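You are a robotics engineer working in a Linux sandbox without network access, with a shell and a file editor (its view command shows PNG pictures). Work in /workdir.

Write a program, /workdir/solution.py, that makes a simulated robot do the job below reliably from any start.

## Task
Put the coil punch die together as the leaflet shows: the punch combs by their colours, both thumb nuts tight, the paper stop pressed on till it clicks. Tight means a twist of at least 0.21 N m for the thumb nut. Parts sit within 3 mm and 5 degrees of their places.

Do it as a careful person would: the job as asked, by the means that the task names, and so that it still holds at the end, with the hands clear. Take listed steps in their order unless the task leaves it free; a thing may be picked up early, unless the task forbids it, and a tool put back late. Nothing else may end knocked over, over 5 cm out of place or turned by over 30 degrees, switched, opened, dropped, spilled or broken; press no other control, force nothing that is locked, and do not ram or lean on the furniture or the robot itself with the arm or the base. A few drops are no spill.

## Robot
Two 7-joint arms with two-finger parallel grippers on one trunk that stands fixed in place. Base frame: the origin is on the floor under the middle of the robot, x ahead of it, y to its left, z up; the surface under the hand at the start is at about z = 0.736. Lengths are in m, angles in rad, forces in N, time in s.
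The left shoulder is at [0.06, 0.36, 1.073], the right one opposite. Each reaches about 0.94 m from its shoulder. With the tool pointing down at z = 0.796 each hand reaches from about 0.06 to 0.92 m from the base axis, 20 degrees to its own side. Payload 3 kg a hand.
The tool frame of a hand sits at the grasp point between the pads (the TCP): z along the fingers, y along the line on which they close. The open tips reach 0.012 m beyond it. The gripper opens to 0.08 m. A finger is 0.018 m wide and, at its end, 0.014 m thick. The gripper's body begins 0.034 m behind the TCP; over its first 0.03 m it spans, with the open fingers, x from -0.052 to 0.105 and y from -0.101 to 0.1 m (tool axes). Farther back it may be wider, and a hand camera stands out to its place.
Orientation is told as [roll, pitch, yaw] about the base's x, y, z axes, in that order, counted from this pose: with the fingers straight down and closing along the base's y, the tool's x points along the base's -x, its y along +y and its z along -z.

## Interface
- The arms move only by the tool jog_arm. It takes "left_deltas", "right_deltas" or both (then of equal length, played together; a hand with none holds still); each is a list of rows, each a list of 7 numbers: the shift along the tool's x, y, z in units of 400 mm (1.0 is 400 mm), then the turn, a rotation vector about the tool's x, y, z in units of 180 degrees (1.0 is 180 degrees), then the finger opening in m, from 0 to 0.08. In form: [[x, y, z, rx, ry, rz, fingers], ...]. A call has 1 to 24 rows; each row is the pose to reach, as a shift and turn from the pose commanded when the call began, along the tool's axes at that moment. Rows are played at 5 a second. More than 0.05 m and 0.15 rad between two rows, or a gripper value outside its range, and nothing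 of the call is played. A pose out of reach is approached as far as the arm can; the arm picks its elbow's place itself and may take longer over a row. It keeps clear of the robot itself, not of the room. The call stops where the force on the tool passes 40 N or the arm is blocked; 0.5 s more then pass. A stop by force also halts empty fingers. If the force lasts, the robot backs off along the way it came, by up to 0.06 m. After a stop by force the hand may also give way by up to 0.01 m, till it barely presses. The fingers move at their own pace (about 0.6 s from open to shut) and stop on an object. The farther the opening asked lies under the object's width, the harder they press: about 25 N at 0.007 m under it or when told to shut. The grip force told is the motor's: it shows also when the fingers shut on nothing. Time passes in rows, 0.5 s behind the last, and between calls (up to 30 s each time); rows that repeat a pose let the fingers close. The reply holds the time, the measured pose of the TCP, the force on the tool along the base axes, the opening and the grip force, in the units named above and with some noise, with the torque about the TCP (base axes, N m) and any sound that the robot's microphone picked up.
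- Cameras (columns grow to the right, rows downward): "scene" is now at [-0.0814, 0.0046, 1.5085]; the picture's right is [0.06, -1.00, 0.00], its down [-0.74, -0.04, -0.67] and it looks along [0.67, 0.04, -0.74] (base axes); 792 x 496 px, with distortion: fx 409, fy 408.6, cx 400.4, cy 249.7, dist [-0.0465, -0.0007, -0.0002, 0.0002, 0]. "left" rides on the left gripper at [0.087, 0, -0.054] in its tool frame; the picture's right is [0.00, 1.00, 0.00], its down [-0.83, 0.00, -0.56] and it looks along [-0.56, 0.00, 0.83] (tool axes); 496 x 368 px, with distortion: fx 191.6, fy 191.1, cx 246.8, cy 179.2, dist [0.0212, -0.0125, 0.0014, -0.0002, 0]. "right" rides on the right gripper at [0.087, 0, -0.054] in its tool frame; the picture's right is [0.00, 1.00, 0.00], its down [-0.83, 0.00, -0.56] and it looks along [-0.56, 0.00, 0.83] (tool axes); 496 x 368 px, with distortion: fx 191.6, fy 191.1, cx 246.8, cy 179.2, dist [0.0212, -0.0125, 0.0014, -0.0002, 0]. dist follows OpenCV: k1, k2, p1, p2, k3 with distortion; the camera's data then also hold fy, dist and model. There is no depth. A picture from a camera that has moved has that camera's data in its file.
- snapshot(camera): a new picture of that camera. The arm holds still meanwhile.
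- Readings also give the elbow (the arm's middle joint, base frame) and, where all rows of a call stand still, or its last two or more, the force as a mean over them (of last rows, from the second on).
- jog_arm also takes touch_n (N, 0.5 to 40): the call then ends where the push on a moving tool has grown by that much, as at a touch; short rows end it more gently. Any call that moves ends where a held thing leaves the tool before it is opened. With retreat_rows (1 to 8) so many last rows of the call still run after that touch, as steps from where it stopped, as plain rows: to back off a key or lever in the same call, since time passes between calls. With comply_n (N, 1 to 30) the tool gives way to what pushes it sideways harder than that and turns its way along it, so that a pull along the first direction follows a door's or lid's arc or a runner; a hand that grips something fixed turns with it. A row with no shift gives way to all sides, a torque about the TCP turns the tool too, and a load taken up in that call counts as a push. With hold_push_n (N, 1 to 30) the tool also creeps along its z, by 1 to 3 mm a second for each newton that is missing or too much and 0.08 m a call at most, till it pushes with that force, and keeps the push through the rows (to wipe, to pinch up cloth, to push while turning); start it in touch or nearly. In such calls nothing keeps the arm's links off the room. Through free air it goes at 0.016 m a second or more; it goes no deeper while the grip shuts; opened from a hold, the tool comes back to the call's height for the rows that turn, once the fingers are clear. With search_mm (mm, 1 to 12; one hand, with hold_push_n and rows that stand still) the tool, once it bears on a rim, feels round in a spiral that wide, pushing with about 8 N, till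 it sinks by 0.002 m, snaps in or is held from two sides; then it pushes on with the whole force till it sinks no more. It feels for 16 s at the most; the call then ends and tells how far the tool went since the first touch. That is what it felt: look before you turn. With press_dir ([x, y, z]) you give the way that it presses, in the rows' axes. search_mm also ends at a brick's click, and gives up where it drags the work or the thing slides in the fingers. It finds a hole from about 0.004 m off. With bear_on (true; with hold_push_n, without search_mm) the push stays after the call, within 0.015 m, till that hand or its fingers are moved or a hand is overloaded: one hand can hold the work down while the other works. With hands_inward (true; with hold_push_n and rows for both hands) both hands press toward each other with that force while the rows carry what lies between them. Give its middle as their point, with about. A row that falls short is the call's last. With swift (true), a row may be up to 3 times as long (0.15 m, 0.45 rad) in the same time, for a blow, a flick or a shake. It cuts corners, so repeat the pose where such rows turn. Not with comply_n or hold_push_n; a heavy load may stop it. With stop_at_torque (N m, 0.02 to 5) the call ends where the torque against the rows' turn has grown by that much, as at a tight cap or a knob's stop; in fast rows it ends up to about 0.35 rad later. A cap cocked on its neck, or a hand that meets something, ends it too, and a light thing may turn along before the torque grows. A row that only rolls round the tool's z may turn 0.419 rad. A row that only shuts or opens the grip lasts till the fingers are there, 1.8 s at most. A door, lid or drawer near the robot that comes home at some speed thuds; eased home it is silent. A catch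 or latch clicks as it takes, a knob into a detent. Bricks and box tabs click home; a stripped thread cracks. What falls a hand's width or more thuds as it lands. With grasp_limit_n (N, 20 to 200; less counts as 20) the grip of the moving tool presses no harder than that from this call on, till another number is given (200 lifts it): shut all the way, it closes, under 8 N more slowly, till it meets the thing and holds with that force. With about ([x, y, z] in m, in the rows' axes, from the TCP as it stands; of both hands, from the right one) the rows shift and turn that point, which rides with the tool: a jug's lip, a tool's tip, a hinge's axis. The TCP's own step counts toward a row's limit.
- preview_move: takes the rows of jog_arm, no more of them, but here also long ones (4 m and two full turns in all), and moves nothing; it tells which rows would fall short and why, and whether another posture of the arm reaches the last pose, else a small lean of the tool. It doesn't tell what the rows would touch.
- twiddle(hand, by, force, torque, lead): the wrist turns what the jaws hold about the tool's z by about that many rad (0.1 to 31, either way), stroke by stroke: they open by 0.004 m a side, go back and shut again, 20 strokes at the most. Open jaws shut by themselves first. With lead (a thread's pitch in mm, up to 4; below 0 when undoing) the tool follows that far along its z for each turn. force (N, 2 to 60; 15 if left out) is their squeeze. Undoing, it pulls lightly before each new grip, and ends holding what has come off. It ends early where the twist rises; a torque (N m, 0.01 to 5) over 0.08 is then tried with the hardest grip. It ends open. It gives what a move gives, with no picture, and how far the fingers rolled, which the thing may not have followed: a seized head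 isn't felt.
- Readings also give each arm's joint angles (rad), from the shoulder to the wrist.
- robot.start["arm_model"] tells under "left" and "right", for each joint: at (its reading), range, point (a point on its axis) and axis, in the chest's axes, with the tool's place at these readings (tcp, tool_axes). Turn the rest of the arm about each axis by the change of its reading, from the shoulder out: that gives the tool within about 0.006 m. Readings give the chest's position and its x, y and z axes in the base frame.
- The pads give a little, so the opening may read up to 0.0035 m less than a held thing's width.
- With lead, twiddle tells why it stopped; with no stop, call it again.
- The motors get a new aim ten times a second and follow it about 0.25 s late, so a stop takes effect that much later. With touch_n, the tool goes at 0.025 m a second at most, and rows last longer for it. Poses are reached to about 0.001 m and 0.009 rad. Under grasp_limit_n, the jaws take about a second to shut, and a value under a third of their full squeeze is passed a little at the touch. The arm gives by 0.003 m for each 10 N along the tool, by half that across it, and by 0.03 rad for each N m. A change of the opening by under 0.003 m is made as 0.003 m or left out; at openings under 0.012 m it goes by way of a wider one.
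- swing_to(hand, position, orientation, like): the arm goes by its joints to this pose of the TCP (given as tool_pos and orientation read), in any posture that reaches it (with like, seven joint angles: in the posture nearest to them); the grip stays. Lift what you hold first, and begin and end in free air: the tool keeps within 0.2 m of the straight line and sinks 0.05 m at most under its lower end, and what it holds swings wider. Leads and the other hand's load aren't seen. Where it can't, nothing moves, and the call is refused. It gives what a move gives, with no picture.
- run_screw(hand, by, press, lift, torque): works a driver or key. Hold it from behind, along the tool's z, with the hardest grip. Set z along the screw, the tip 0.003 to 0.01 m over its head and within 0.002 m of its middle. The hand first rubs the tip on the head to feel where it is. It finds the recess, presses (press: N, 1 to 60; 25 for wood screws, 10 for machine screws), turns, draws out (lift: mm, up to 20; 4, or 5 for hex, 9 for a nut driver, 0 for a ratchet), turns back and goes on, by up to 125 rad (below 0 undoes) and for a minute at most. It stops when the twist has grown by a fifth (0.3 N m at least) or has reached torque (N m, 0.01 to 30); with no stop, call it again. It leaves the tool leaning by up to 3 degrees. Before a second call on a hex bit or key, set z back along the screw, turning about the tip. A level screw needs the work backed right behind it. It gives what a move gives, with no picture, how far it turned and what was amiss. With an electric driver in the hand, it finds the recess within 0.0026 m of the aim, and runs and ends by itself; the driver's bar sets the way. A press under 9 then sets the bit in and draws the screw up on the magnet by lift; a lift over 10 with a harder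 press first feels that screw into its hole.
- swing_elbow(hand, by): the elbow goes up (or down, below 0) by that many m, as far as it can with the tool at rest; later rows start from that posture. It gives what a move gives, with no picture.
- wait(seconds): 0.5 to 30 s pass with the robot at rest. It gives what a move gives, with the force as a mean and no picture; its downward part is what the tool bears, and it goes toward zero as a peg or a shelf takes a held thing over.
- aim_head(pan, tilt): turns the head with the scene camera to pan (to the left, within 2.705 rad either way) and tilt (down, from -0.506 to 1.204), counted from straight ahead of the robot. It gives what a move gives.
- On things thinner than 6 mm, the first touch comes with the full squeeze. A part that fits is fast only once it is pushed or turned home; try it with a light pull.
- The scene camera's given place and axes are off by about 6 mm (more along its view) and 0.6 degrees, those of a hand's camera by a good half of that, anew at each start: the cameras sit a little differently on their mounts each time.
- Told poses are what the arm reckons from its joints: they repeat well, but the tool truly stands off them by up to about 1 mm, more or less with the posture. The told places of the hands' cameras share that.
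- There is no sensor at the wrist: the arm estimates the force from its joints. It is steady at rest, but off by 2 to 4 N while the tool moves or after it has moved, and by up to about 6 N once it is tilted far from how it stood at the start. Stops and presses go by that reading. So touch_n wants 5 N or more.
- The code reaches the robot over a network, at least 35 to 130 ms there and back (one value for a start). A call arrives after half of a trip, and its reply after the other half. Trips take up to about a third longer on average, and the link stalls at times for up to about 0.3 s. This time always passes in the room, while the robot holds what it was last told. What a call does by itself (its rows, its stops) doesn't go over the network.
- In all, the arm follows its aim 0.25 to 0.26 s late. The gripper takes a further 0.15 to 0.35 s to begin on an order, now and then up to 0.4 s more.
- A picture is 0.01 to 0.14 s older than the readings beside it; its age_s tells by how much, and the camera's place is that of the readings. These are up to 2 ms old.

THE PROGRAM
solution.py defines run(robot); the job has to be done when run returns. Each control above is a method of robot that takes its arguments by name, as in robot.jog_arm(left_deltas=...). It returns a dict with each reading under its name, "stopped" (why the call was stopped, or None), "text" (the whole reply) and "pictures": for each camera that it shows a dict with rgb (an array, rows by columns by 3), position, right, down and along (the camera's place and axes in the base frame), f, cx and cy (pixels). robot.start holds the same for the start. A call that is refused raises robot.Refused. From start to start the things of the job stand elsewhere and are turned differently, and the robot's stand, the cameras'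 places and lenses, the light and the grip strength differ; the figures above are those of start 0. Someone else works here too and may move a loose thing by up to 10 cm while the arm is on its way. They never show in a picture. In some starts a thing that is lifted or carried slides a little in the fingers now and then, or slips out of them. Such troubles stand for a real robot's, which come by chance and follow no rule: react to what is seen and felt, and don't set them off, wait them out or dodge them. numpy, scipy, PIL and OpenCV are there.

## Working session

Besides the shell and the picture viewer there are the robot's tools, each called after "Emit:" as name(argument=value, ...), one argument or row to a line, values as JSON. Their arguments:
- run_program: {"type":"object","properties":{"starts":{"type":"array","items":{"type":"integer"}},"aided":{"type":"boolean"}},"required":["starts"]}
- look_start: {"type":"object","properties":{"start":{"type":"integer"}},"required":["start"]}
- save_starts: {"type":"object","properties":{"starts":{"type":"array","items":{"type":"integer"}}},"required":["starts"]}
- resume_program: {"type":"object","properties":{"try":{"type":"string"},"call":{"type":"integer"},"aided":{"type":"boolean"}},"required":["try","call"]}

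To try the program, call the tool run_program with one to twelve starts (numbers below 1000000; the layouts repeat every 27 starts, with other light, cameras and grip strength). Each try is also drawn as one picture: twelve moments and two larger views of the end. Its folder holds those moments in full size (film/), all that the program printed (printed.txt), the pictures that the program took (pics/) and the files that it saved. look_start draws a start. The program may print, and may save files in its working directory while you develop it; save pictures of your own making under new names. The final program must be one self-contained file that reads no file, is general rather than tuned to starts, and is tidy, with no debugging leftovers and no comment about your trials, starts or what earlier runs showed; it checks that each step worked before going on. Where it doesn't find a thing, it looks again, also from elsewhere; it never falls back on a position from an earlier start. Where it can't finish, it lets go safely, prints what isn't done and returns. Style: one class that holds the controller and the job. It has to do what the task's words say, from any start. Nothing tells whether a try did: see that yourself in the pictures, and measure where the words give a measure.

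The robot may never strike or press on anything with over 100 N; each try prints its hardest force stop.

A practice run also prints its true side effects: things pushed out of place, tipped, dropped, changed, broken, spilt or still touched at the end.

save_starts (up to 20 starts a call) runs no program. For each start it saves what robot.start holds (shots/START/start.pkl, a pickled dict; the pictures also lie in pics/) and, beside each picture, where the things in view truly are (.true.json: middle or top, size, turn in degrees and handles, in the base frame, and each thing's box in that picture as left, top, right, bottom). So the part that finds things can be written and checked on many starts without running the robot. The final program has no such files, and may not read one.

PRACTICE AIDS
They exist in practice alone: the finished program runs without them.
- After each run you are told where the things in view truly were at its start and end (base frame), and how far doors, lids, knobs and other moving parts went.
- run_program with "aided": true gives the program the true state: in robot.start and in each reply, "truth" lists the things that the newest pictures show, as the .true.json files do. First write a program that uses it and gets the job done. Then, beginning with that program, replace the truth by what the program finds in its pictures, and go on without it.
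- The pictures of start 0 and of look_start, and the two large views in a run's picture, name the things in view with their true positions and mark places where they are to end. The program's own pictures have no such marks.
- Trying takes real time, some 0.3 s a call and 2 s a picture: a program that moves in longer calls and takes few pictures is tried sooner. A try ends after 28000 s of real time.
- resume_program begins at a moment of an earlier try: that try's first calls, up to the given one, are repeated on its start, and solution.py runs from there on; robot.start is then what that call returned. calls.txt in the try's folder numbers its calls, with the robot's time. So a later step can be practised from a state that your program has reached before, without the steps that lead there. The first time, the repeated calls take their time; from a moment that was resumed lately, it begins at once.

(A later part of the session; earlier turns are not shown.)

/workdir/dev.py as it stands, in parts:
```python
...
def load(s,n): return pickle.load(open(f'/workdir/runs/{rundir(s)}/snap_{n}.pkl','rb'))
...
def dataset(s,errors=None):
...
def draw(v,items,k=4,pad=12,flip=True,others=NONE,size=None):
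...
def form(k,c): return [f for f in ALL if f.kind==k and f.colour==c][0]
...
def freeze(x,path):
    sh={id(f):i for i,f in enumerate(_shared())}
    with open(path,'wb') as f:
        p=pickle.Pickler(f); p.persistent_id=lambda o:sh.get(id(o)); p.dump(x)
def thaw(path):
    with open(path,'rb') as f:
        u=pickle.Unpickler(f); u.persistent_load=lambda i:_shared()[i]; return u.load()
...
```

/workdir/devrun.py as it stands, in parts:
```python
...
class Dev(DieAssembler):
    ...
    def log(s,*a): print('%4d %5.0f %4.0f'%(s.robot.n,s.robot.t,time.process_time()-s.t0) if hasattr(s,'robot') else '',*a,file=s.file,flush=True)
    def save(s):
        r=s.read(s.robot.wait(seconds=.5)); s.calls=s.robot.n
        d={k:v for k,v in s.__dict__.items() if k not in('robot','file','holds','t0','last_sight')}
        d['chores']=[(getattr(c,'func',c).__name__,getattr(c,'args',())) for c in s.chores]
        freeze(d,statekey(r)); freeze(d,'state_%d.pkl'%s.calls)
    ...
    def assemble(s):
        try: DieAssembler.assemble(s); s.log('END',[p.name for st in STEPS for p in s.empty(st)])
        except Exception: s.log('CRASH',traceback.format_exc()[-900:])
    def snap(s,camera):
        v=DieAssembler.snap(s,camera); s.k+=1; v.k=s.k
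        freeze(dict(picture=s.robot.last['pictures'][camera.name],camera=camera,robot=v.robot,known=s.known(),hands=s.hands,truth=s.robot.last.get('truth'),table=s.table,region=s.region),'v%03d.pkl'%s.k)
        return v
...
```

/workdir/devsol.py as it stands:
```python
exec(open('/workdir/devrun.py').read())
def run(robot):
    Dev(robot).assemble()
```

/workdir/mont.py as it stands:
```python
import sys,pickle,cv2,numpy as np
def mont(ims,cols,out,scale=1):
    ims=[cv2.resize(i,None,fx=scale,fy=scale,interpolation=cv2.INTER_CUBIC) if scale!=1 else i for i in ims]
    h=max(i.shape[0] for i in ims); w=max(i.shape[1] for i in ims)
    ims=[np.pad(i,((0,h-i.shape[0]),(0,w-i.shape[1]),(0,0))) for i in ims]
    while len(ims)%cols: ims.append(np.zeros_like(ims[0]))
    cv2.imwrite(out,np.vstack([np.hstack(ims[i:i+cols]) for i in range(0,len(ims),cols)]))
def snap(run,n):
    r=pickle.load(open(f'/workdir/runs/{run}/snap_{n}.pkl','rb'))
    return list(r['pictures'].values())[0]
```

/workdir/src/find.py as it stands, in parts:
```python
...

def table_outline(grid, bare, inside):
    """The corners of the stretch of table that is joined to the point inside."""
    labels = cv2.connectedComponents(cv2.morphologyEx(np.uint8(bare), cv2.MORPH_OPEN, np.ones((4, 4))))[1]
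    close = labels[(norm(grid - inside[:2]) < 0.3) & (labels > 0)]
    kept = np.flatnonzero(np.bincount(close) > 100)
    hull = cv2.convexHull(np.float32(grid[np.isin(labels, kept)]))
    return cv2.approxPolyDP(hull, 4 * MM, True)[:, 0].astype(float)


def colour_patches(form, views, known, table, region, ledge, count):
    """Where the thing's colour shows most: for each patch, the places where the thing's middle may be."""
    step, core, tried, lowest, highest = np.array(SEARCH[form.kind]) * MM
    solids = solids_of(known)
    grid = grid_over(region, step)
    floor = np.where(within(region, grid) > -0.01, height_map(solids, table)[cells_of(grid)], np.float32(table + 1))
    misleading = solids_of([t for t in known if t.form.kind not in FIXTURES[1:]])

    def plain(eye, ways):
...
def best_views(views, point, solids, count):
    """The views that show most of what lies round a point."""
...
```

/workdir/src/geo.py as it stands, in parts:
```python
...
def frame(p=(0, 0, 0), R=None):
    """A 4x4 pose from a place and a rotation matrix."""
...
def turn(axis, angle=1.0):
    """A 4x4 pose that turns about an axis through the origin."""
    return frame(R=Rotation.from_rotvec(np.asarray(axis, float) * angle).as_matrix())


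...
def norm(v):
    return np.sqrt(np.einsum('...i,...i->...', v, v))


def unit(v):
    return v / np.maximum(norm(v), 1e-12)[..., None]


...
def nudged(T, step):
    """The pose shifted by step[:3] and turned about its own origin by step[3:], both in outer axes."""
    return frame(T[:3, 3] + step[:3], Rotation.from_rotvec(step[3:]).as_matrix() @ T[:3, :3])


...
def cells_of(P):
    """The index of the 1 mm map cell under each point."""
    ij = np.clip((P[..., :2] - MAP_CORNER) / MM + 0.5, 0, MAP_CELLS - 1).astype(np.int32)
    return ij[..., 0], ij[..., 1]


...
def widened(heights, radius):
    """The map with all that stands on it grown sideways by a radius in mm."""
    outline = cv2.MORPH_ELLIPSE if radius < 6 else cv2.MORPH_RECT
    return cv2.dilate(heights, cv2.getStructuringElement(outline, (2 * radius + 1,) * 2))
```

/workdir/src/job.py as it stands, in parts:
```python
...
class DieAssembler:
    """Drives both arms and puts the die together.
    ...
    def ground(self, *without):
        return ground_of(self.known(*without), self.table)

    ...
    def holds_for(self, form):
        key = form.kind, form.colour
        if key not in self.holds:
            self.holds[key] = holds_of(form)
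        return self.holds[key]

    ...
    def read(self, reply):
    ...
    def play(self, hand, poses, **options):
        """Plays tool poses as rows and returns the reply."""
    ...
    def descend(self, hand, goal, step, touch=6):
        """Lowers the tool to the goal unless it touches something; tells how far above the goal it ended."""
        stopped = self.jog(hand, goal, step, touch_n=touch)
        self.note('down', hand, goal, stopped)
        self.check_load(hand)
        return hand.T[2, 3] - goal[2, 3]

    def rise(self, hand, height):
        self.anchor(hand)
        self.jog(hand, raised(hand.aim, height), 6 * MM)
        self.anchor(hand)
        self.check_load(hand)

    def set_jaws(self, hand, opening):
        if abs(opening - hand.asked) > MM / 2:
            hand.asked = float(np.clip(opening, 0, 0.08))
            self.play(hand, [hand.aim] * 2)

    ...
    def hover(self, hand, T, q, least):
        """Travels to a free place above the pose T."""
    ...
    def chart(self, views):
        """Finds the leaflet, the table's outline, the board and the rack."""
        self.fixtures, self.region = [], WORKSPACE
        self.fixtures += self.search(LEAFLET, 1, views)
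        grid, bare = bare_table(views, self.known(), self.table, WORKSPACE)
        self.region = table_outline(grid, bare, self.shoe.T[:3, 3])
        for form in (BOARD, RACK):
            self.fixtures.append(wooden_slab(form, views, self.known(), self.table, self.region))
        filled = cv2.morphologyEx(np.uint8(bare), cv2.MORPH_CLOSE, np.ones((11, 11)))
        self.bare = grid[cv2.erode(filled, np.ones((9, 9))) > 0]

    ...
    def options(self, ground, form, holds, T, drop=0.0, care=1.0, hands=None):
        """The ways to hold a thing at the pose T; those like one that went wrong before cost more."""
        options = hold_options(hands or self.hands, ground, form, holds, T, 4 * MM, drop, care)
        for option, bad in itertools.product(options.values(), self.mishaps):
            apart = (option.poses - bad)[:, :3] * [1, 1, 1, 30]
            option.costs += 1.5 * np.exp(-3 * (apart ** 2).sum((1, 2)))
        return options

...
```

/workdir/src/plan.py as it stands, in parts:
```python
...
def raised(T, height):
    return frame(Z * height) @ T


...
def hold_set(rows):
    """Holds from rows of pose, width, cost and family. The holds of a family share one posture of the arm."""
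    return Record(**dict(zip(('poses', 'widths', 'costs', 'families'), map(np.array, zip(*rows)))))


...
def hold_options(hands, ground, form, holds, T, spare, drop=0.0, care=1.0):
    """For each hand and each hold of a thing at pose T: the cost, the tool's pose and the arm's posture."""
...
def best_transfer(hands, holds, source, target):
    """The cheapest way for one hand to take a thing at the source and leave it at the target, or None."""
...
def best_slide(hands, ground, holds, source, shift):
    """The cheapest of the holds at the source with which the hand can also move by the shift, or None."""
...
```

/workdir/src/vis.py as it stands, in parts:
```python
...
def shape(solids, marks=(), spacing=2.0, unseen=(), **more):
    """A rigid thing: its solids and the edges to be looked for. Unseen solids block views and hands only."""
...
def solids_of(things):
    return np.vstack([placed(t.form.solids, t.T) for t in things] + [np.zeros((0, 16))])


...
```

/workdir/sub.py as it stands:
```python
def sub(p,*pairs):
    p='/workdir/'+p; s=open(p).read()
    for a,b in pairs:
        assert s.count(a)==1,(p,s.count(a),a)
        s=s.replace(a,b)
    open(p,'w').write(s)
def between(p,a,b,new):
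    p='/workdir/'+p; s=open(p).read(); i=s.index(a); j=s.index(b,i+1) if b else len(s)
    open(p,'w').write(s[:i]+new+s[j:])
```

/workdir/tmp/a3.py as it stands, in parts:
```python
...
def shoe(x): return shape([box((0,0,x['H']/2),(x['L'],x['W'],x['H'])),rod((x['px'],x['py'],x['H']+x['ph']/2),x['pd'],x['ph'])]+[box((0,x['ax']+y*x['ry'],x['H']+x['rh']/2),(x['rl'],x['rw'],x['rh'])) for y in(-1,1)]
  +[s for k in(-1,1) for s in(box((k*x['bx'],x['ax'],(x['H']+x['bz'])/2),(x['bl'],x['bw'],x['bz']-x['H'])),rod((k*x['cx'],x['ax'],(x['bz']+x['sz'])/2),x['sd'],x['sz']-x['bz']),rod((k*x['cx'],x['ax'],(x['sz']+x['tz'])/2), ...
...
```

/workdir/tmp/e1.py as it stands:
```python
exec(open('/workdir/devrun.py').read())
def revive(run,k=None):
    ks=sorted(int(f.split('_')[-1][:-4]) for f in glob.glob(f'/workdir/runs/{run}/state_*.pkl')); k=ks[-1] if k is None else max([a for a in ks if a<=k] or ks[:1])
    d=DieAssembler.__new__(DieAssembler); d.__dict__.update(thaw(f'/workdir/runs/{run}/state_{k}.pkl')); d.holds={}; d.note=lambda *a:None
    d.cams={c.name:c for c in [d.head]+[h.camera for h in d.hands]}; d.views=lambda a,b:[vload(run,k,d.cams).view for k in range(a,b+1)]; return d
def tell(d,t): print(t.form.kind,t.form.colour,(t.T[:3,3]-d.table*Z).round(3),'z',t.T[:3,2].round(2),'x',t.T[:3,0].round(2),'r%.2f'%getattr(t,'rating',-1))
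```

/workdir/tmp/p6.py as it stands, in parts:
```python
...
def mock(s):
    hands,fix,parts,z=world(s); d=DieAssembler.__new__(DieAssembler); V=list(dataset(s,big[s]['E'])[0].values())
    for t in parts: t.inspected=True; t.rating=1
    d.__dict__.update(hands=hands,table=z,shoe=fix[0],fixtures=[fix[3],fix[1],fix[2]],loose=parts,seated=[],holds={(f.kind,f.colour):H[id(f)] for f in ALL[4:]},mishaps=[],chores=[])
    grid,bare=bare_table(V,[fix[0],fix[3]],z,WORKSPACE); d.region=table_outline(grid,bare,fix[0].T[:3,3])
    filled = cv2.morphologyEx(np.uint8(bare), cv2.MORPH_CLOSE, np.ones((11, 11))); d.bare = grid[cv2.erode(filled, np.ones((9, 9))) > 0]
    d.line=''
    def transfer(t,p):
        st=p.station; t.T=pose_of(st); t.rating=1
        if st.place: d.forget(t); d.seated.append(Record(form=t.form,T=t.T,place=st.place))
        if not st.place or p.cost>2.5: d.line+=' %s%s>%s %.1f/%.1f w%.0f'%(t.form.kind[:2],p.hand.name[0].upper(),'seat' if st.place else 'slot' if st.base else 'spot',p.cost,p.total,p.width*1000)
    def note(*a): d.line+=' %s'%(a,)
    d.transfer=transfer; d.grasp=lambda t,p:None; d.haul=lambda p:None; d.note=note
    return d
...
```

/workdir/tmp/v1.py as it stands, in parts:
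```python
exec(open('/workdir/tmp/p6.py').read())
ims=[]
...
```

View /workdir/tmp/m.png

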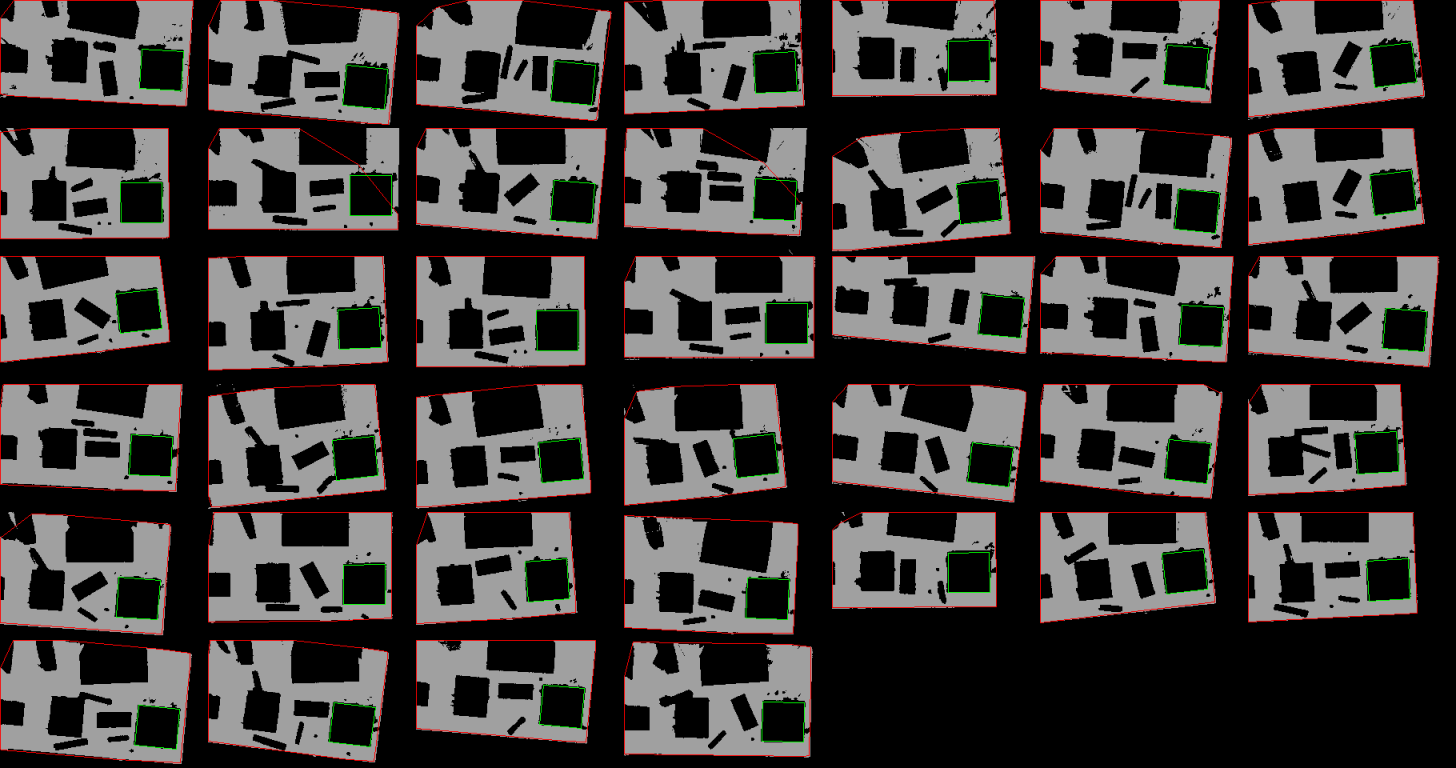

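```bash
cd /workdir && export OMP_NUM_THREADS=1; cat > tmp/ed.py <<'EOF'
import sys; sys.path.insert(0,'/workdir')
from sub import *
between('src/find.py','def table_outline','def colour_patches','''def table_outline(grid, bare):
    """The corners of the outline round all larger stretches of bare table."""
    labels = cv2.connectedComponents(cv2.morphologyEx(np.uint8(bare), cv2.MORPH_OPEN, np.ones((4, 4))))[1]
    large = np.bincount(labels.ravel()) > 150
    hull = cv2.convexHull(np.float32(grid[large[labels] & (labels > 0)]))
    return cv2.approxPolyDP(hull, 4 * MM, True)[:, 0].astype(float)


''')
sub('src/job.py',("table_outline(grid, bare, self.shoe.T[:3, 3])","table_outline(grid, bare)"))
sub('tmp/p6.py',("table_outline(grid,bare,fix[0].T[:3,3])","table_outline(grid,bare)"))
EOF
python tmp/ed.py; cat > tmp/k1.py <<'EOF'
exec(open('/workdir/tmp/e1.py').read()); exec(open('/workdir/tmp/p6.py').read())
def hard():
    out=[]
    for s,f in ((2,COMBS['blue']),(6,COMBS['red']),(6,COMBS['yellow']),(6,TOP_BAR),(11,RING),(11,NUT)):
        d=mock(s); out+=[(s,d,t) for t in d.loose if t.form is f]
    d=revive('022_start36'); out+=[(36,d,t) for t in d.loose if t.form is PAN]
    return out
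HH=hard()
freeze([(s,{k:v for k,v in d.__dict__.items() if k in('hands','table','shoe','fixtures','loose','seated','mishaps','region','bare')},t) for s,d,t in HH],'tmp/hard.pkl')
EOF
python tmp/k1.py; cat > tmp/k2.py <<'EOF'
exec(open('/workdir/tmp/e1.py').read())
HOLDS={}
def hard():
    for s,D,t in thaw('/workdir/tmp/hard.pkl'):
        d=DieAssembler.__new__(DieAssembler); d.__dict__.update(D); d.holds=HOLDS; d.chores=[]; d.note=lambda *a:None; yield s,d,t
if sys.argv[0].endswith('k2.py'):
  for s,d,t in hard():
    print(s,end=' '); tell(d,t); g=d.ground(t); H=d.holds_for(t.form); line=''
    rad=unit((t.T[:3,3]-min((h.arm.points[1] for h in d.hands),key=lambda p:norm(p-t.T[:3,3])))*[1,1,0]); tan=np.cross(Z,rad)
    for yaw,roll in [(0,0),(15,0),(-15,0),(30,0),(-30,0),(45,0),(-45,0),(0,-10),(0,-20),(0,10)]:
        T=nudged(t.T,np.r_[0,0,0,np.radians(yaw*Z+roll*tan)])
        o=hold_options(d.hands,g,t.form,H,T,(4+18*abs(np.sin(np.radians(yaw+roll))))*MM,0,.2); p=best_transfer(d.hands,H,o,o)
        line+=' %d/%d:%s'%(yaw,roll,'%.1f w%.0f'%(p.cost,p.width*1000) if p else '-')
    print('   ',line)
EOF
python tmp/k2.py
```

```text
holds 5.6s [921, 959, 959, 1427, 10760, 10778, 10790, 1237, 854, 3284, 1428]
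2 comb blue [0.855 0.002 0.018] z [-0.63 -0.78 -0.02] x [ 0.78 -0.63 -0.  ] r1.00
     0/0:- 15/0:- -15/0:2.6 w24 30/0:- -30/0:2.1 w24 45/0:- -45/0:2.3 w24 0/-10:5.3 w24 0/-20:- 0/10:-
2 comb blue [ 0.862 -0.081  0.017] z [-0.9  -0.44 -0.01] x [ 0.44 -0.9   0.01] r1.00
     0/0:5.3 w22 15/0:- -15/0:2.1 w24 30/0:- -30/0:2.7 w24 45/0:- -45/0:- 0/-10:4.6 w22 0/-20:4.2 w22 0/10:-
6 comb red [ 0.822 -0.395  0.019] z [-0.82 -0.57  0.02] x [ 0.24 -0.31  0.92] r1.00
     0/0:- 15/0:- -15/0:- 30/0:- -30/0:- 45/0:- -45/0:- 0/-10:- 0/-20:- 0/10:-
6 comb yellow [ 0.833 -0.312  0.019] z [0.07 1.   0.05] x [-1.    0.07  0.04] r1.00
     0/0:3.5 w43 15/0:4.7 w43 -15/0:- 30/0:- -30/0:- 45/0:4.2 w22 -45/0:- 0/-10:3.6 w43 0/-20:3.9 w43 0/10:3.3 w43
6 comb yellow [ 0.875 -0.375  0.034] z [-0.01 -0.01  1.  ] x [0.64 0.77 0.01] r1.00
     0/0:0.6 w16 15/0:0.7 w16 -15/0:0.6 w16 30/0:1.1 w24 -30/0:0.6 w16 45/0:1.1 w24 -45/0:0.6 w16 0/-10:1.2 w16 0/-20:1.7 w16 0/10:1.3 w16
6 plate steel [0.933 0.313 0.011] z [0.27 0.01 0.96] x [ 0.03 -1.   -0.  ] r1.00
     0/0:- 15/0:- -15/0:- 30/0:- -30/0:- 45/0:- -45/0:- 0/-10:- 0/-20:- 0/10:-
11 ring gold [ 0.532 -0.07   0.02 ] z [-0.44 -0.28  0.85] x [-0.74 -0.43 -0.52] r1.00
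     0/0:0.6 w25 15/0:0.5 w25 -15/0:0.6 w25 30/0:0.5 w25 -30/0:0.6 w25 45/0:0.5 w25 -45/0:0.6 w25 0/-10:0.6 w25 0/-20:0.6 w25 0/10:0.6 w25
11 ring gold [ 0.673 -0.067  0.013] z [0.03 0.01 1.  ] x [ 1.    0.   -0.03] r1.00
     0/0:- 15/0:- -15/0:- 30/0:- -30/0:- 45/0:- -45/0:- 0/-10:- 0/-20:- 0/10:-
11 nut steel [ 0.67  -0.118  0.02 ] z [-0.01 -0.    1.  ] x [1.   0.02 0.01] r1.00
     0/0:1.0 w28 15/0:1.0 w28 -15/0:1.0 w28 30/0:1.2 w28 -30/0:1.1 w28 45/0:1.2 w28 -45/0:1.2 w28 0/-10:1.2 w28 0/-20:1.7 w28 0/10:1.3 w28
11 nut steel [ 0.567 -0.147  0.019] z [-0. -0.  1.] x [ 1.   -0.03  0.  ] r1.00
     0/0:0.7 w28 15/0:0.7 w28 -15/0:0.7 w28 30/0:0.7 w28 -30/0:0.8 w28 45/0:0.7 w28 -45/0:0.8 w28 0/-10:0.8 w28 0/-20:0.8 w28 0/10:0.8 w28
36 pan orange [0.848 0.224 0.01 ] z [0.03 0.   1.  ] x [ 0.1   1.   -0.01] r0.62
     0/0:- 15/0:0.8 w26 -15/0:1.4 w26 30/0:0.8 w26 -30/0:0.9 w26 45/0:0.7 w26 -45/0:0.9 w26 0/-10:1.2 w26 0/-20:2.3 w26 0/10:-
```

```bash
cd /workdir && export OMP_NUM_THREADS=1; cat >> tmp/e1.py <<'EOF'
def hmap(d,c,r=130,k=2):
    g=d.ground(); i,j=cells_of(c); h=np.pad(g.heights-d.table,r)[i:i+2*r,j:j+2*r]
    return cv2.resize(cv2.applyColorMap(np.uint8(np.clip(h/.05,0,1)*255),cv2.COLORMAP_TURBO)[::-1,::-1],None,fx=k,fy=k,interpolation=0)
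EOF
cat > tmp/a.py <<'EOF'
exec(open('/workdir/tmp/k2.py').read())
big=pickle.load(open('tmp/big.pkl','rb'))
HH=list(hard()); ims=[hmap(d,t.T[:3,3],r,k) for (s,d,t),r,k in ((HH[5],200,1),(HH[2],50,4),(HH[7],133,1.5))]
V=list(dataset(6,big[6]['E'])[0].values())
for n,c in((5,1),(2,2)):
  t=HH[n][2]; ims+=[draw(v,[(t.form,t.T)],size=400,pad=25,others=solids_of(HH[n][1].fixtures)) for v in best_views(V,t.T[:3,3],solids_of(HH[n][1].fixtures),c)]
mont(ims,3,'tmp/m.png')
EOF
python tmp/a.py
```

```text
(no output)
```

View /workdir/tmp/m.png

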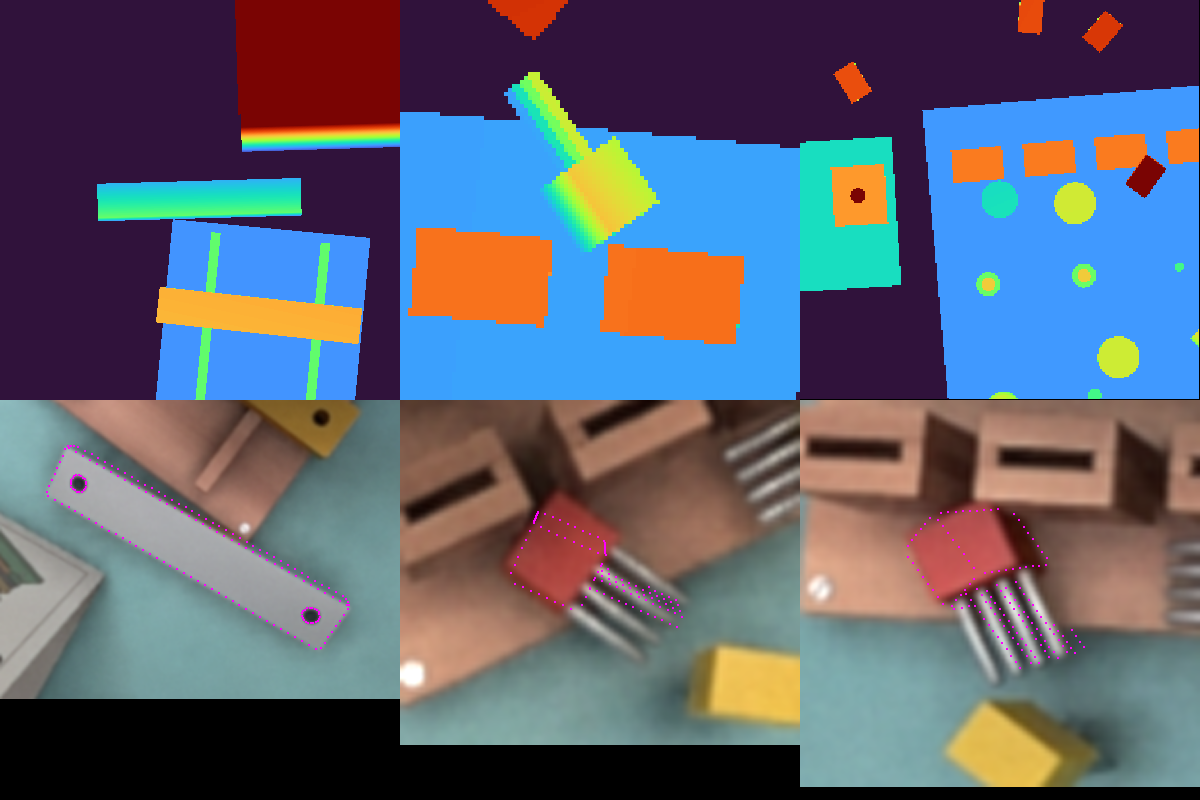

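```bash
cd /workdir && cat > solution.py <<'EOF'
exec(open('/workdir/devrun.py').read())
DRAG=hold_set([(turn(Y, lean) @ DOWN @ frame([np.sign(lean) * 8 * MM, 0, -12 * MM]), 0, 2 * abs(lean), k) for k, lean in enumerate(np.radians(np.arange(-50, 51, 10)))])
class Exp(Dev):
    def bring_within_reach(s):
        s.save()
        for t in s.loose: s.log(t.form.kind,t.form.colour,t.T[:3,3],t.T[:3,2],t.T[:3,0])
        bar=[t for t in s.loose if t.form is TOP_BAR][0]; ring=min([t for t in s.loose if t.form is RING],key=lambda t:t.T[2,3]); comb=min([t for t in s.loose if t.form.kind=='comb'],key=lambda t:t.T[0,3]); pan=[t for t in s.loose if t.form is PAN][0]
        for t,name,shift,F in ((bar,'top bar',.05*Y,10),(bar,'top bar',.05*Y,25),(ring,'ring',-.03*X,5),(comb,'comb',-.03*Y,5),(pan,'pan',.04*Y,6)):
            g=s.ground(t); P=t.T[:3,3].copy(); P[2]=widened(s.ground().heights,4)[cells_of(P)]
            src=s.options(g,STOP,DRAG,frame(P),care=.2); plan=best_slide(s.hands,g,DRAG,src,shift)
            if not plan: s.log('no plan',name); continue
            hand=plan.hand; s.log(name,'lean',np.degrees(np.arccos(-plan.take[2,2])))
            def tr():
                s.snap(hand.camera); c=[x for x in s.robot.last['truth'] if name in x['name']]
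                x=min(c,key=lambda x:norm(x['centre']-P)); s.log('truth',x['centre'],x['yaw']); return np.array(x['centre'])
            s.hover(hand,plan.take,plan.take_posture,.02); a=tr(); s.set_jaws(hand,0)
            s.jog(hand, frame([*plan.take[:2, 3], hand.aim[2, 3]], plan.take[:3, :3]))
            s.descend(hand,raised(plan.take,-6*MM),2*MM,5); s.log(hand.T[:3,3],hand.force)
            r=s.play(hand,[hand.aim]*3+[frame(shift*k/20)@hand.aim for k in range(1,21)],hold_push_n=F,press_dir=(-hand.aim[2,:3]).tolist())
            s.log(hand.T[:3,3],hand.force); s.rise(hand,.03); t.T=frame(tr()-a)@t.T
        raise SystemExit
def run(robot):
    try: Exp(robot).assemble()
    except SystemExit: pass
EOF
```

```text
(no output)
```

Emit:
run_program(
  starts=[6],
  aided=true,
)

```text
start 6: the program ran to its end; ended at 331 s after 185 calls; force stops 0; side effects: none; picture: runs/023_start6/film.png
truly, at the start (base frame, m): die shoe middle [0.779, -0.048, 0.805], turned -9.0 degrees; chip pan middle [0.588, 0.077, 0.758], turned 104.0 degrees; die plate middle [0.706, 0.26, 0.776], turned -95.0 degrees; guide plate middle [0.817, 0.254, 0.777], turned -96.0 degrees; top bar middle [0.933, 0.314, 0.76], turned -88.0 degrees; punch comb middle [0.868, -0.183, 0.769], turned 135.0 degrees; punch comb middle [0.833, -0.322, 0.767], turned 177.0 degrees; punch comb middle [0.833, -0.388, 0.767], turned -67.0 degrees; punch comb middle [0.875, -0.373, 0.77], turned 51.0 degrees; punch comb middle [0.758, -0.288, 0.767], turned 73.0 degrees; spacer ring middle [0.736, -0.213, 0.772], turned -95.0 degrees; pillar sleeve middle [0.659, -0.455, 0.76], turned -6.0 degrees; spacer ring middle [0.7, -0.319, 0.762], turned -78.0 degrees; pillar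 sleeve middle [0.635, -0.206, 0.769], turned 27.0 degrees; thumb nut middle [0.682, -0.252, 0.768], turned -96.0 degrees; thumb nut middle [0.754, -0.396, 0.768], turned -137.0 degrees
truly, at the end (base frame, m): die shoe middle [0.779, -0.048, 0.805], turned -9.0 degrees; chip pan middle [0.59, 0.117, 0.758], turned 104.0 degrees; die plate middle [0.706, 0.26, 0.776], turned -95.0 degrees; guide plate middle [0.817, 0.254, 0.777], turned -96.0 degrees; punch comb middle [0.868, -0.183, 0.769], turned 135.0 degrees; punch comb middle [0.833, -0.322, 0.767], turned 177.0 degrees; punch comb middle [0.833, -0.388, 0.767], turned -67.0 degrees; punch comb middle [0.875, -0.373, 0.77], turned 51.0 degrees; punch comb middle [0.758, -0.315, 0.767], turned 74.0 degrees; spacer ring middle [0.736, -0.213, 0.772], turned -95.0 degrees; pillar sleeve middle [0.659, -0.455, 0.76], turned -6.0 degrees; spacer ring middle [0.67, -0.319, 0.762], turned -79.0 degrees; pillar sleeve middle [0.635, -0.206, 0.769], turned 27.0 degrees; thumb nut middle [0.682, -0.252, 0.768], turned -96.0 degrees; thumb nut middle [0.754, -0.396, 0.768], turned -137.0 degrees; paper stop middle [0.755, -0.343, 0.779], turned -72.0 degrees
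solution.py:12: RuntimeWarning: invalid value encountered in arccos
  hand=plan.hand; s.log(name,'lean',np.degrees(np.arccos(-plan.take[2,2])))
```

```bash
cd /workdir && ./lg | tail -n +5 | cut -c1-160
```

```text
 63 88 5 found leaflet white v8-14 [0.989 0.06 -0.] 0.66
 116 170 10 found leaflet white v8-26 [0.988 0.06 0.] 0.65
 116 170 15 found plate slate v8-26 [0.706 0.26 0.028] 0.68
 116 170 18 found plate gold v8-26 [0.818 0.253 0.028] 0.69
 116 170 19 found plate steel v8-26 [0.933 0.312 0.011] 0.55
 116 170 21 found pan orange v8-26 [0.589 0.076 0.01] 0.71
 116 170 23 found comb blue v8-26 [0.748 -0.286 0.019] 0.68 [0.868 -0.185 0.031] 0.61
 116 170 25 found comb yellow v8-26 [0.875 -0.375 0.034] 0.61 [0.833 -0.312 0.018] 0.59
 116 170 38 found comb red v8-26 [0.821 -0.395 0.019] 0.50
 116 170 44 found sleeve black v8-26 [0.635 -0.208 0.021] 0.73 [0.658 -0.456 0.012] 0.48 [0.883 0.701 0.015] 0.30
 116 170 46 found ring gold v8-26 [0.699 -0.32 0.014] 0.66 [0.736 -0.215 0.024] 0.63
 116 170 58 found stop white v8-26 [0.754 -0.345 0.03] 0.48 [1.08 0.369 0.008] 0.47 [1.057 0.362 0.015] 0.40
 116 170 60 found nut steel v8-26 [0.682 -0.253 0.02] 0.77 [0.753 -0.397 0.02] 0.74
 117 201 61 plate slate [0.706 0.26 0.776] [-0.013 0.002 1.] [0.095 0.996 -0.]
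 117 201 61 plate gold [0.818 0.253 0.777] [-0.013 0.001 1.] [0.106 0.994 0.]
 117 201 61 plate steel [0.933 0.313 0.76] [0.281 0.007 0.96] [-0.029 1. 0.001]
 117 201 61 pan orange [0.589 0.077 0.758] [0.001 0.008 1.] [-0.244 0.97 -0.007]
 117 201 61 comb blue [0.748 -0.286 0.767] [-0.958 0.285 -0.019] [-0.285 -0.958 -0.003]
 117 201 61 comb blue [0.868 -0.184 0.78] [-0.003 0.002 1.] [-0.714 0.7 -0.004]
 117 201 61 comb yellow [0.875 -0.375 0.782] [0.005 0.004 1.] [0.624 0.781 -0.007]
 117 201 61 comb yellow [0.833 -0.312 0.767] [0.055 0.998 0.012] [-0.998 0.054 0.008]
 117 201 61 comb red [0.821 -0.395 0.767] [-0.907 -0.419 0.05] [0.418 -0.908 -0.016]
 117 201 61 sleeve black [0.635 -0.208 0.769] [0.007 -0.003 1.] [0.998 -0.062 -0.007]
 117 201 61 sleeve black [0.658 -0.456 0.76] [0.11 0.994 0.001] [-0.006 0.002 -1.]
 117 201 61 ring gold [0.699 -0.32 0.762] [0.006 0.004 1.] [0.981 -0.194 -0.005]
 117 201 61 ring gold [0.736 -0.215 0.772] [0. 0.03 1.] [0.976 0.217 -0.007]
 117 201 61 stop white [0.754 -0.345 0.778] [0.008 -0.002 1.] [0.99 0.138 -0.007]
 117 201 61 nut steel [0.682 -0.253 0.768] [0.002 -0.002 1.] [0.999 -0.047 -0.002]
 117 201 61 nut steel [0.753 -0.397 0.768] [-0.009 0.004 1.] [1. 0.014 0.009]
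 117 201 61 top bar lean 29.999999999999993
 125 216 61 truth [0.933, 0.314, 0.76] -88.0
 128 223 61 down [-0.9 0.3 6.] F1 w0.0 STOP
 128 223 61 [0.935 0.312 0.781] [1.7 -0.4 1.1]
 129 228 61 [0.937 0.362 0.78] [3.6 -1.3 10.3]
 132 231 61 truth [0.934, 0.314, 0.76] -89.0
 132 231 61 top bar lean 29.999999999999993
 136 236 61 truth [0.934, 0.314, 0.76] -89.0
 139 242 61 down [-0.1 -0.4 0.7] F1 w0.0 
 139 242 61 [0.935 0.313 0.776] [0.5 -1.7 0.8]
 140 247 61 [0.941 0.361 0.776] [2.7 -3.9 24.3]
 143 250 62 truth [0.934, 0.363, 0.755] -89.0
 143 250 62 ring lean 0.0
 151 264 62 truth [0.7, -0.319, 0.762] -78.0
 155 275 62 down [-0.2 -0.4 6.] F4 w0.0 STOP
 155 275 62 [0.7 -0.32 0.777] [-3.1 -1.3 4.1]
 156 280 62 [0.672 -0.32 0.777] [2. 0.2 4.6]
 159 283 62 truth [0.67, -0.319, 0.762] -79.0
 159 283 62 comb lean 9.999999999999975
 163 288 62 truth [0.758, -0.288, 0.767] 73.0
 166 295 62 down [-0.6 -0.3 6.3] F-1 w0.0 STOP
 166 295 62 [0.75 -0.292 0.788] [-1. -0.5 -1.2]
 167 300 62 [0.75 -0.319 0.789] [-0.1 1.8 4.4]
 170 303 62 truth [0.758, -0.315, 0.767] 74.0
 170 303 63 pan lean nan
 178 317 63 truth [0.588, 0.077, 0.758] 104.0
 181 322 63 down [0.2 0.1 6.4] F2 w0.0 STOP
 181 322 63 [0.588 0.076 0.779] [-0.2 0.8 1.6]
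 182 328 63 [0.59 0.115 0.779] [-0.7 -2.4 5.7]
 185 331 63 truth [0.59, 0.117, 0.758] 104.0
```

```bash
cd /workdir && cp devsol.py solution.py; ./lg 022_start31 | sed -n '/PLAN stop/,$p' | grep -v -E 'down .* w[45][0-9]' | cut -c1-135; ./lg 022_start37 | sed -n '/PLAN stop/,$p' | grep -E 'PLAN|load|SETB|pick'| cut -c1-135; for r in 31 37; do ./lg 022_start$r | grep 'PLAN comb'; done
```

```text
 648 1326 115 PLAN stop white left > seat c1.4/1.4 w20 lean 41>-50 drop 0
 651 1329 115 pick v105 [-0.2 -0.3 0.3] [0.4 0.3 0.2] r0.81
 660 1339 115 load v107 [0.1 0. -0.5] [0. 1. -0.] r0.63 0.12 0.16 0.63 0.65
 661 1342 115 <swing_to> stopped (left hand): the held thing left the tool (M)
 662 1344 115 SETBACK the part has slipped out of the jaws
 663 1344 115 HUNT stop [0.62 -0.12 0.84]
 678 1365 116 found stop white v108-111 [0.657 -0.122 0.021] 0.65
 689 1379 117 found stop white v112-114 [0.657 -0.122 0.021] 0.67
 690 1380 120 PLAN stop white left > seat c3.3/3.3 w20 lean -31>60 drop 0
 693 1386 120 pick v115 [-0.4 0.1 0.3] [0.4 0.3 -0.2] r0.63
 702 1397 121 load v117 [0.2 0.1 -0.5] [-0. 0.3 -0.] r0.62 0.37 0.44 0.62 0.69
 702 1397 121 SETBACK the part cannot be put there as it is held
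 707 1408 121 down [-0.5 -0.4 21.4] F1 w19.2 STOP
 721 1425 122 found stop white v118-120 [0.494 0.046 0.02] 0.69
 722 1427 124 PLAN stop white left > seat c0.7/0.7 w20 lean 21>20 drop 0
 727 1434 124 pick v121 [1. -0.2 0.4] [-0.6 -3. 0.4] r0.67
 736 1444 124 load v123 [-0.7 -0.2 -1.1] [-0. -1.7 -0.] r0.70 0.32 0.08 0.70 0.40
 742 1454 124 load v124 [-4.5 0.1 -8.9] [0.1 -41.9 -0.] r0.72 0.21 0.64 0.61 0.72
 742 1454 124 SETBACK the part cannot be put there as it is held
 748 1467 125 down [0.2 0.2 20.6] F1 w20.7 STOP
 763 1484 126 found stop white v125-127 [0.502 0.04 0.011] 0.62
 763 1484 126 found stop white v125-127 [0.502 0.04 0.011] 0.62
 764 1486 127 PLAN stop white left > seat c2.3/2.3 w20 lean -30>60 drop 0
 770 1497 127 pick v128 [-0.5 -0.2 -0.1] [-0.2 -1.8 0.2] r0.43
 779 1508 127 load v130 [3.9 0.2 2.9] [0. 16. 0.] r0.85 0.19 0.45 0.81 0.85
 787 1524 127 load v131 [-0.9 0.2 0.5] [0.1 -0.8 -0.] r0.75 -0.13 0.05 0.58 0.75
 787 1524 127 die v131 [0.4 -0.2 -0.3] [0. 0. 0.] r0.45 192.50
 789 1527 127 down [-0.2 0.2 5.9] F2 w20.0 STOP
 790 1534 127 <jog_arm>  [0.0075, 0.0026, -0.0141] /  it sank and bears again, or is held from two sides (M)
 790 1534 127 down [1.4 -7.7 1.8] F1 w20.0 
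 805 1565 128 down [-0. 0.1 -0.4] F-1 w0.0 
 806 1567 128 down [1.5 -1.7 -9.6] F12 w0.0 
 807 1570 128 down [2.4 -2.6 -11.] F19 w0.0 
 808 1572 128 down [3.6 -3.5 -12.] F30 w0.0 
 811 1576 128 seat v132 [0. 0. 0.] [0. 0. 0.] r0.00
 828 1599 133 found shoe green v133-136 [0.6 0.18 -0.001] 0.37
 846 1631 134 seat v137 [-0.2 0. 4.2] [-0.9 0.8 0.] r0.10
 846 1631 134 SETBACK the paper stop is not home yet
 859 1647 135 found stop white v140-142 [0.696 0.131 0.011] 0.66
 859 1647 135 found stop white v140-142 [0.696 0.131 0.011] 0.66
 860 1649 135 PLAN stop white left > seat c1.5/1.5 w20 lean -30>60 drop 0
 864 1654 136 pick v143 [-0.1 -0.7 0.7] [-0.7 0. 0.3] r0.54
 873 1665 136 load v145 [0.7 0.1 -0.3] [0.1 -0.5 0.1] r0.67 0.15 0.12 0.67 0.61
 873 1665 136 SETBACK the part cannot be put there as it is held
 879 1676 136 <jog_arm>  the held thing left the tool (M)
 880 1677 136 down [-0.2 -0.5 50.2] F0 w0.0 STOP
 880 1677 136 SETBACK the part has slipped out of the jaws
 881 1678 136 HUNT stop [0.501 0.045 0.783]
 900 1704 137 found stop white v146-149 [0.5 0.045 0.011] 0.67
 912 1719 138 found stop white v150-152 [0.501 0.045 0.011] 0.61
 912 1719 138 found stop white v150-152 [0.501 0.045 0.011] 0.61
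 913 1720 139 PLAN stop white right > seat c2.0/2.0 w20 lean 51>-40 drop 0
 919 1728 139 pick v153 [0.2 0.2 0.1] [-0.2 0.1 0.4] r0.82
 928 1739 139 load v155 [-0.4 -0.1 0.3] [0. -0.9 -0.] r0.64 -0.05 0.01 0.64 0.67
 937 1752 140 load v156 [-0. 0.1 -0.1] [-0. 0.5 0.] r0.69 0.09 0.15 0.69 0.70
 937 1752 140 die v156 [0.1 -0. -0.2] [0. -0. -0.] r0.44 574.50
 939 1757 140 down [0.5 0.4 -0.3] F-0 w19.6 
 940 1758 140 down [0.2 0.3 1.6] F4 w19.6 
 951 1785 140 down [0.4 -0.6 3.7] F1 w0.0 STOP
 952 1788 140 down [0.8 -0.8 0.3] F12 w0.0 
 955 1791 140 seat v157 [0. 0. 0.] [0. 0. 0.] r0.00
 974 1816 144 found shoe green v158-161 [0.6 0.18 -0.] 0.35
 986 1837 145 seat v162 [0.6 0. 0.5] [0.6 -0.2 -0.3] r0.66
 988 1841 145 END []
 731 1427 130 PLAN stop white left > spot [0.49 -0.] z1 c2.0/4.1 w20 lean -21>70 drop 0
 736 1439 130 pick v121 [0. -0.1 0.2] [0. -0.1 0.1] r0.54
 745 1450 131 load v123 [4.6 0.2 4.1] [0. 19.1 -0.] r0.90 -0.10 0.46 0.46 0.90
 751 1457 131 load v124 [-5.1 -0.1 3.9] [-0. -0.2 0.] r0.89 -0.08 0.15 0.74 0.89
 756 1462 131 load v125 [-0.2 0.2 -0.1] [0. -0.7 0.] r0.82 0.02 0.06 0.82 0.89
 761 1471 134 PLAN stop white left > seat c0.8/0.8 w20 lean 20>20 drop 0
 766 1479 134 pick v126 [0.6 -0. -0.4] [-1.9 3.9 0.] r0.14
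 766 1479 134 SETBACK the part is not where it was
 778 1493 138 PLAN stop white left > seat c0.9/0.9 w20 lean 41>40 drop 0
 783 1502 138 pick v130 [-0.1 -0. -0.2] [-0. 0.7 0.1] r0.81
 792 1512 139 load v132 [0.2 0. -0.4] [0. -0.9 0.] r0.81 0.11 0.08 0.81 0.66
 798 1522 139 load v133 [-7.4 0. -5.3] [-0. -27.7 -0.] r0.70 0.02 0.38 0.59 0.70
 798 1522 139 SETBACK the part cannot be put there as it is held
 820 1561 141 PLAN stop white left > seat c1.8/1.8 w20 lean 50>-40 drop 0
 826 1570 141 pick v137 [0.1 0.4 0.1] [-0.9 0.2 -0.1] r0.83
 835 1581 142 load v139 [-0.6 0.2 0.3] [-0. 0.5 0.] r0.59 -0.08 -0.05 0.59 0.60
 842 1596 142 load v140 [4.9 -0.1 -6.4] [0. -8.4 -0.] r0.62 -0.07 0.31 0.51 0.62
 847 1606 142 load v141 [0. -0.1 -0.7] [0. 1.3 -0.] r0.59 0.20 0.26 0.59 0.64
 262 439 80 PLAN comb yellow right > seat c0.6/0.6 w16 lean -0>-0 drop 0
 296 489 82 PLAN comb red right > seat c0.7/0.7 w16 lean -1>-0 drop 0
 327 530 85 PLAN comb blue right > seat c1.0/1.0 w16 lean -10>-10 drop 0
 359 574 87 PLAN comb blue right > seat c1.2/1.2 w16 lean 30>30 drop 0
 388 610 90 PLAN comb yellow right > seat c3.7/3.7 w24 lean -22>70 drop 7
 362 578 96 PLAN comb blue right > seat c0.6/0.6 w16 lean 0>0 drop 0
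 389 616 100 PLAN comb red right > seat c0.6/0.6 w16 lean -1>0 drop 0
 421 659 103 PLAN comb yellow right > seat c0.6/0.6 w16 lean -1>0 drop 0
 453 707 105 PLAN comb yellow right > seat c0.7/0.7 w16 lean 1>0 drop 0
 484 750 106 PLAN comb blue left > seat c1.7/1.7 w16 lean -20>-20 drop 3
```

```bash
cd /workdir && cat > ov <<'EOF'
#!/usr/bin/env python
# usage: ov cols size run:k,k,k run:k ... ; montage of overlay pictures -> tmp/m.png
import sys,glob,cv2
sys.path.insert(0,'/workdir')
from mont import mont
ims=[]; S=int(sys.argv[2])
for a in sys.argv[3:]:
    r,ks=a.split(':')
    for k in ks.split(','):
        for f in sorted(glob.glob('/workdir/runs/%s/n%03d_%s*.jpg'%(r,int(k.rstrip('lpds')),k[-1] if k[-1].isalpha() else ''))):
            i=cv2.imread(f); i=cv2.resize(i,None,fx=S/max(i.shape[:2]),fy=S/max(i.shape[:2]),interpolation=cv2.INTER_AREA); cv2.putText(i,k,(2,14),0,.5,(0,255,255)); ims.append(i)
mont(ims,int(sys.argv[1]),'/workdir/tmp/m.png')
EOF
chmod +x ov; ./ov 5 300 022_start31:123l,124l,128p,130l,131l 022_start37:123l,124l,126p,132l,133l,139l,140l 022_start31:117l,145l,156l
```

```text
(no output)
```

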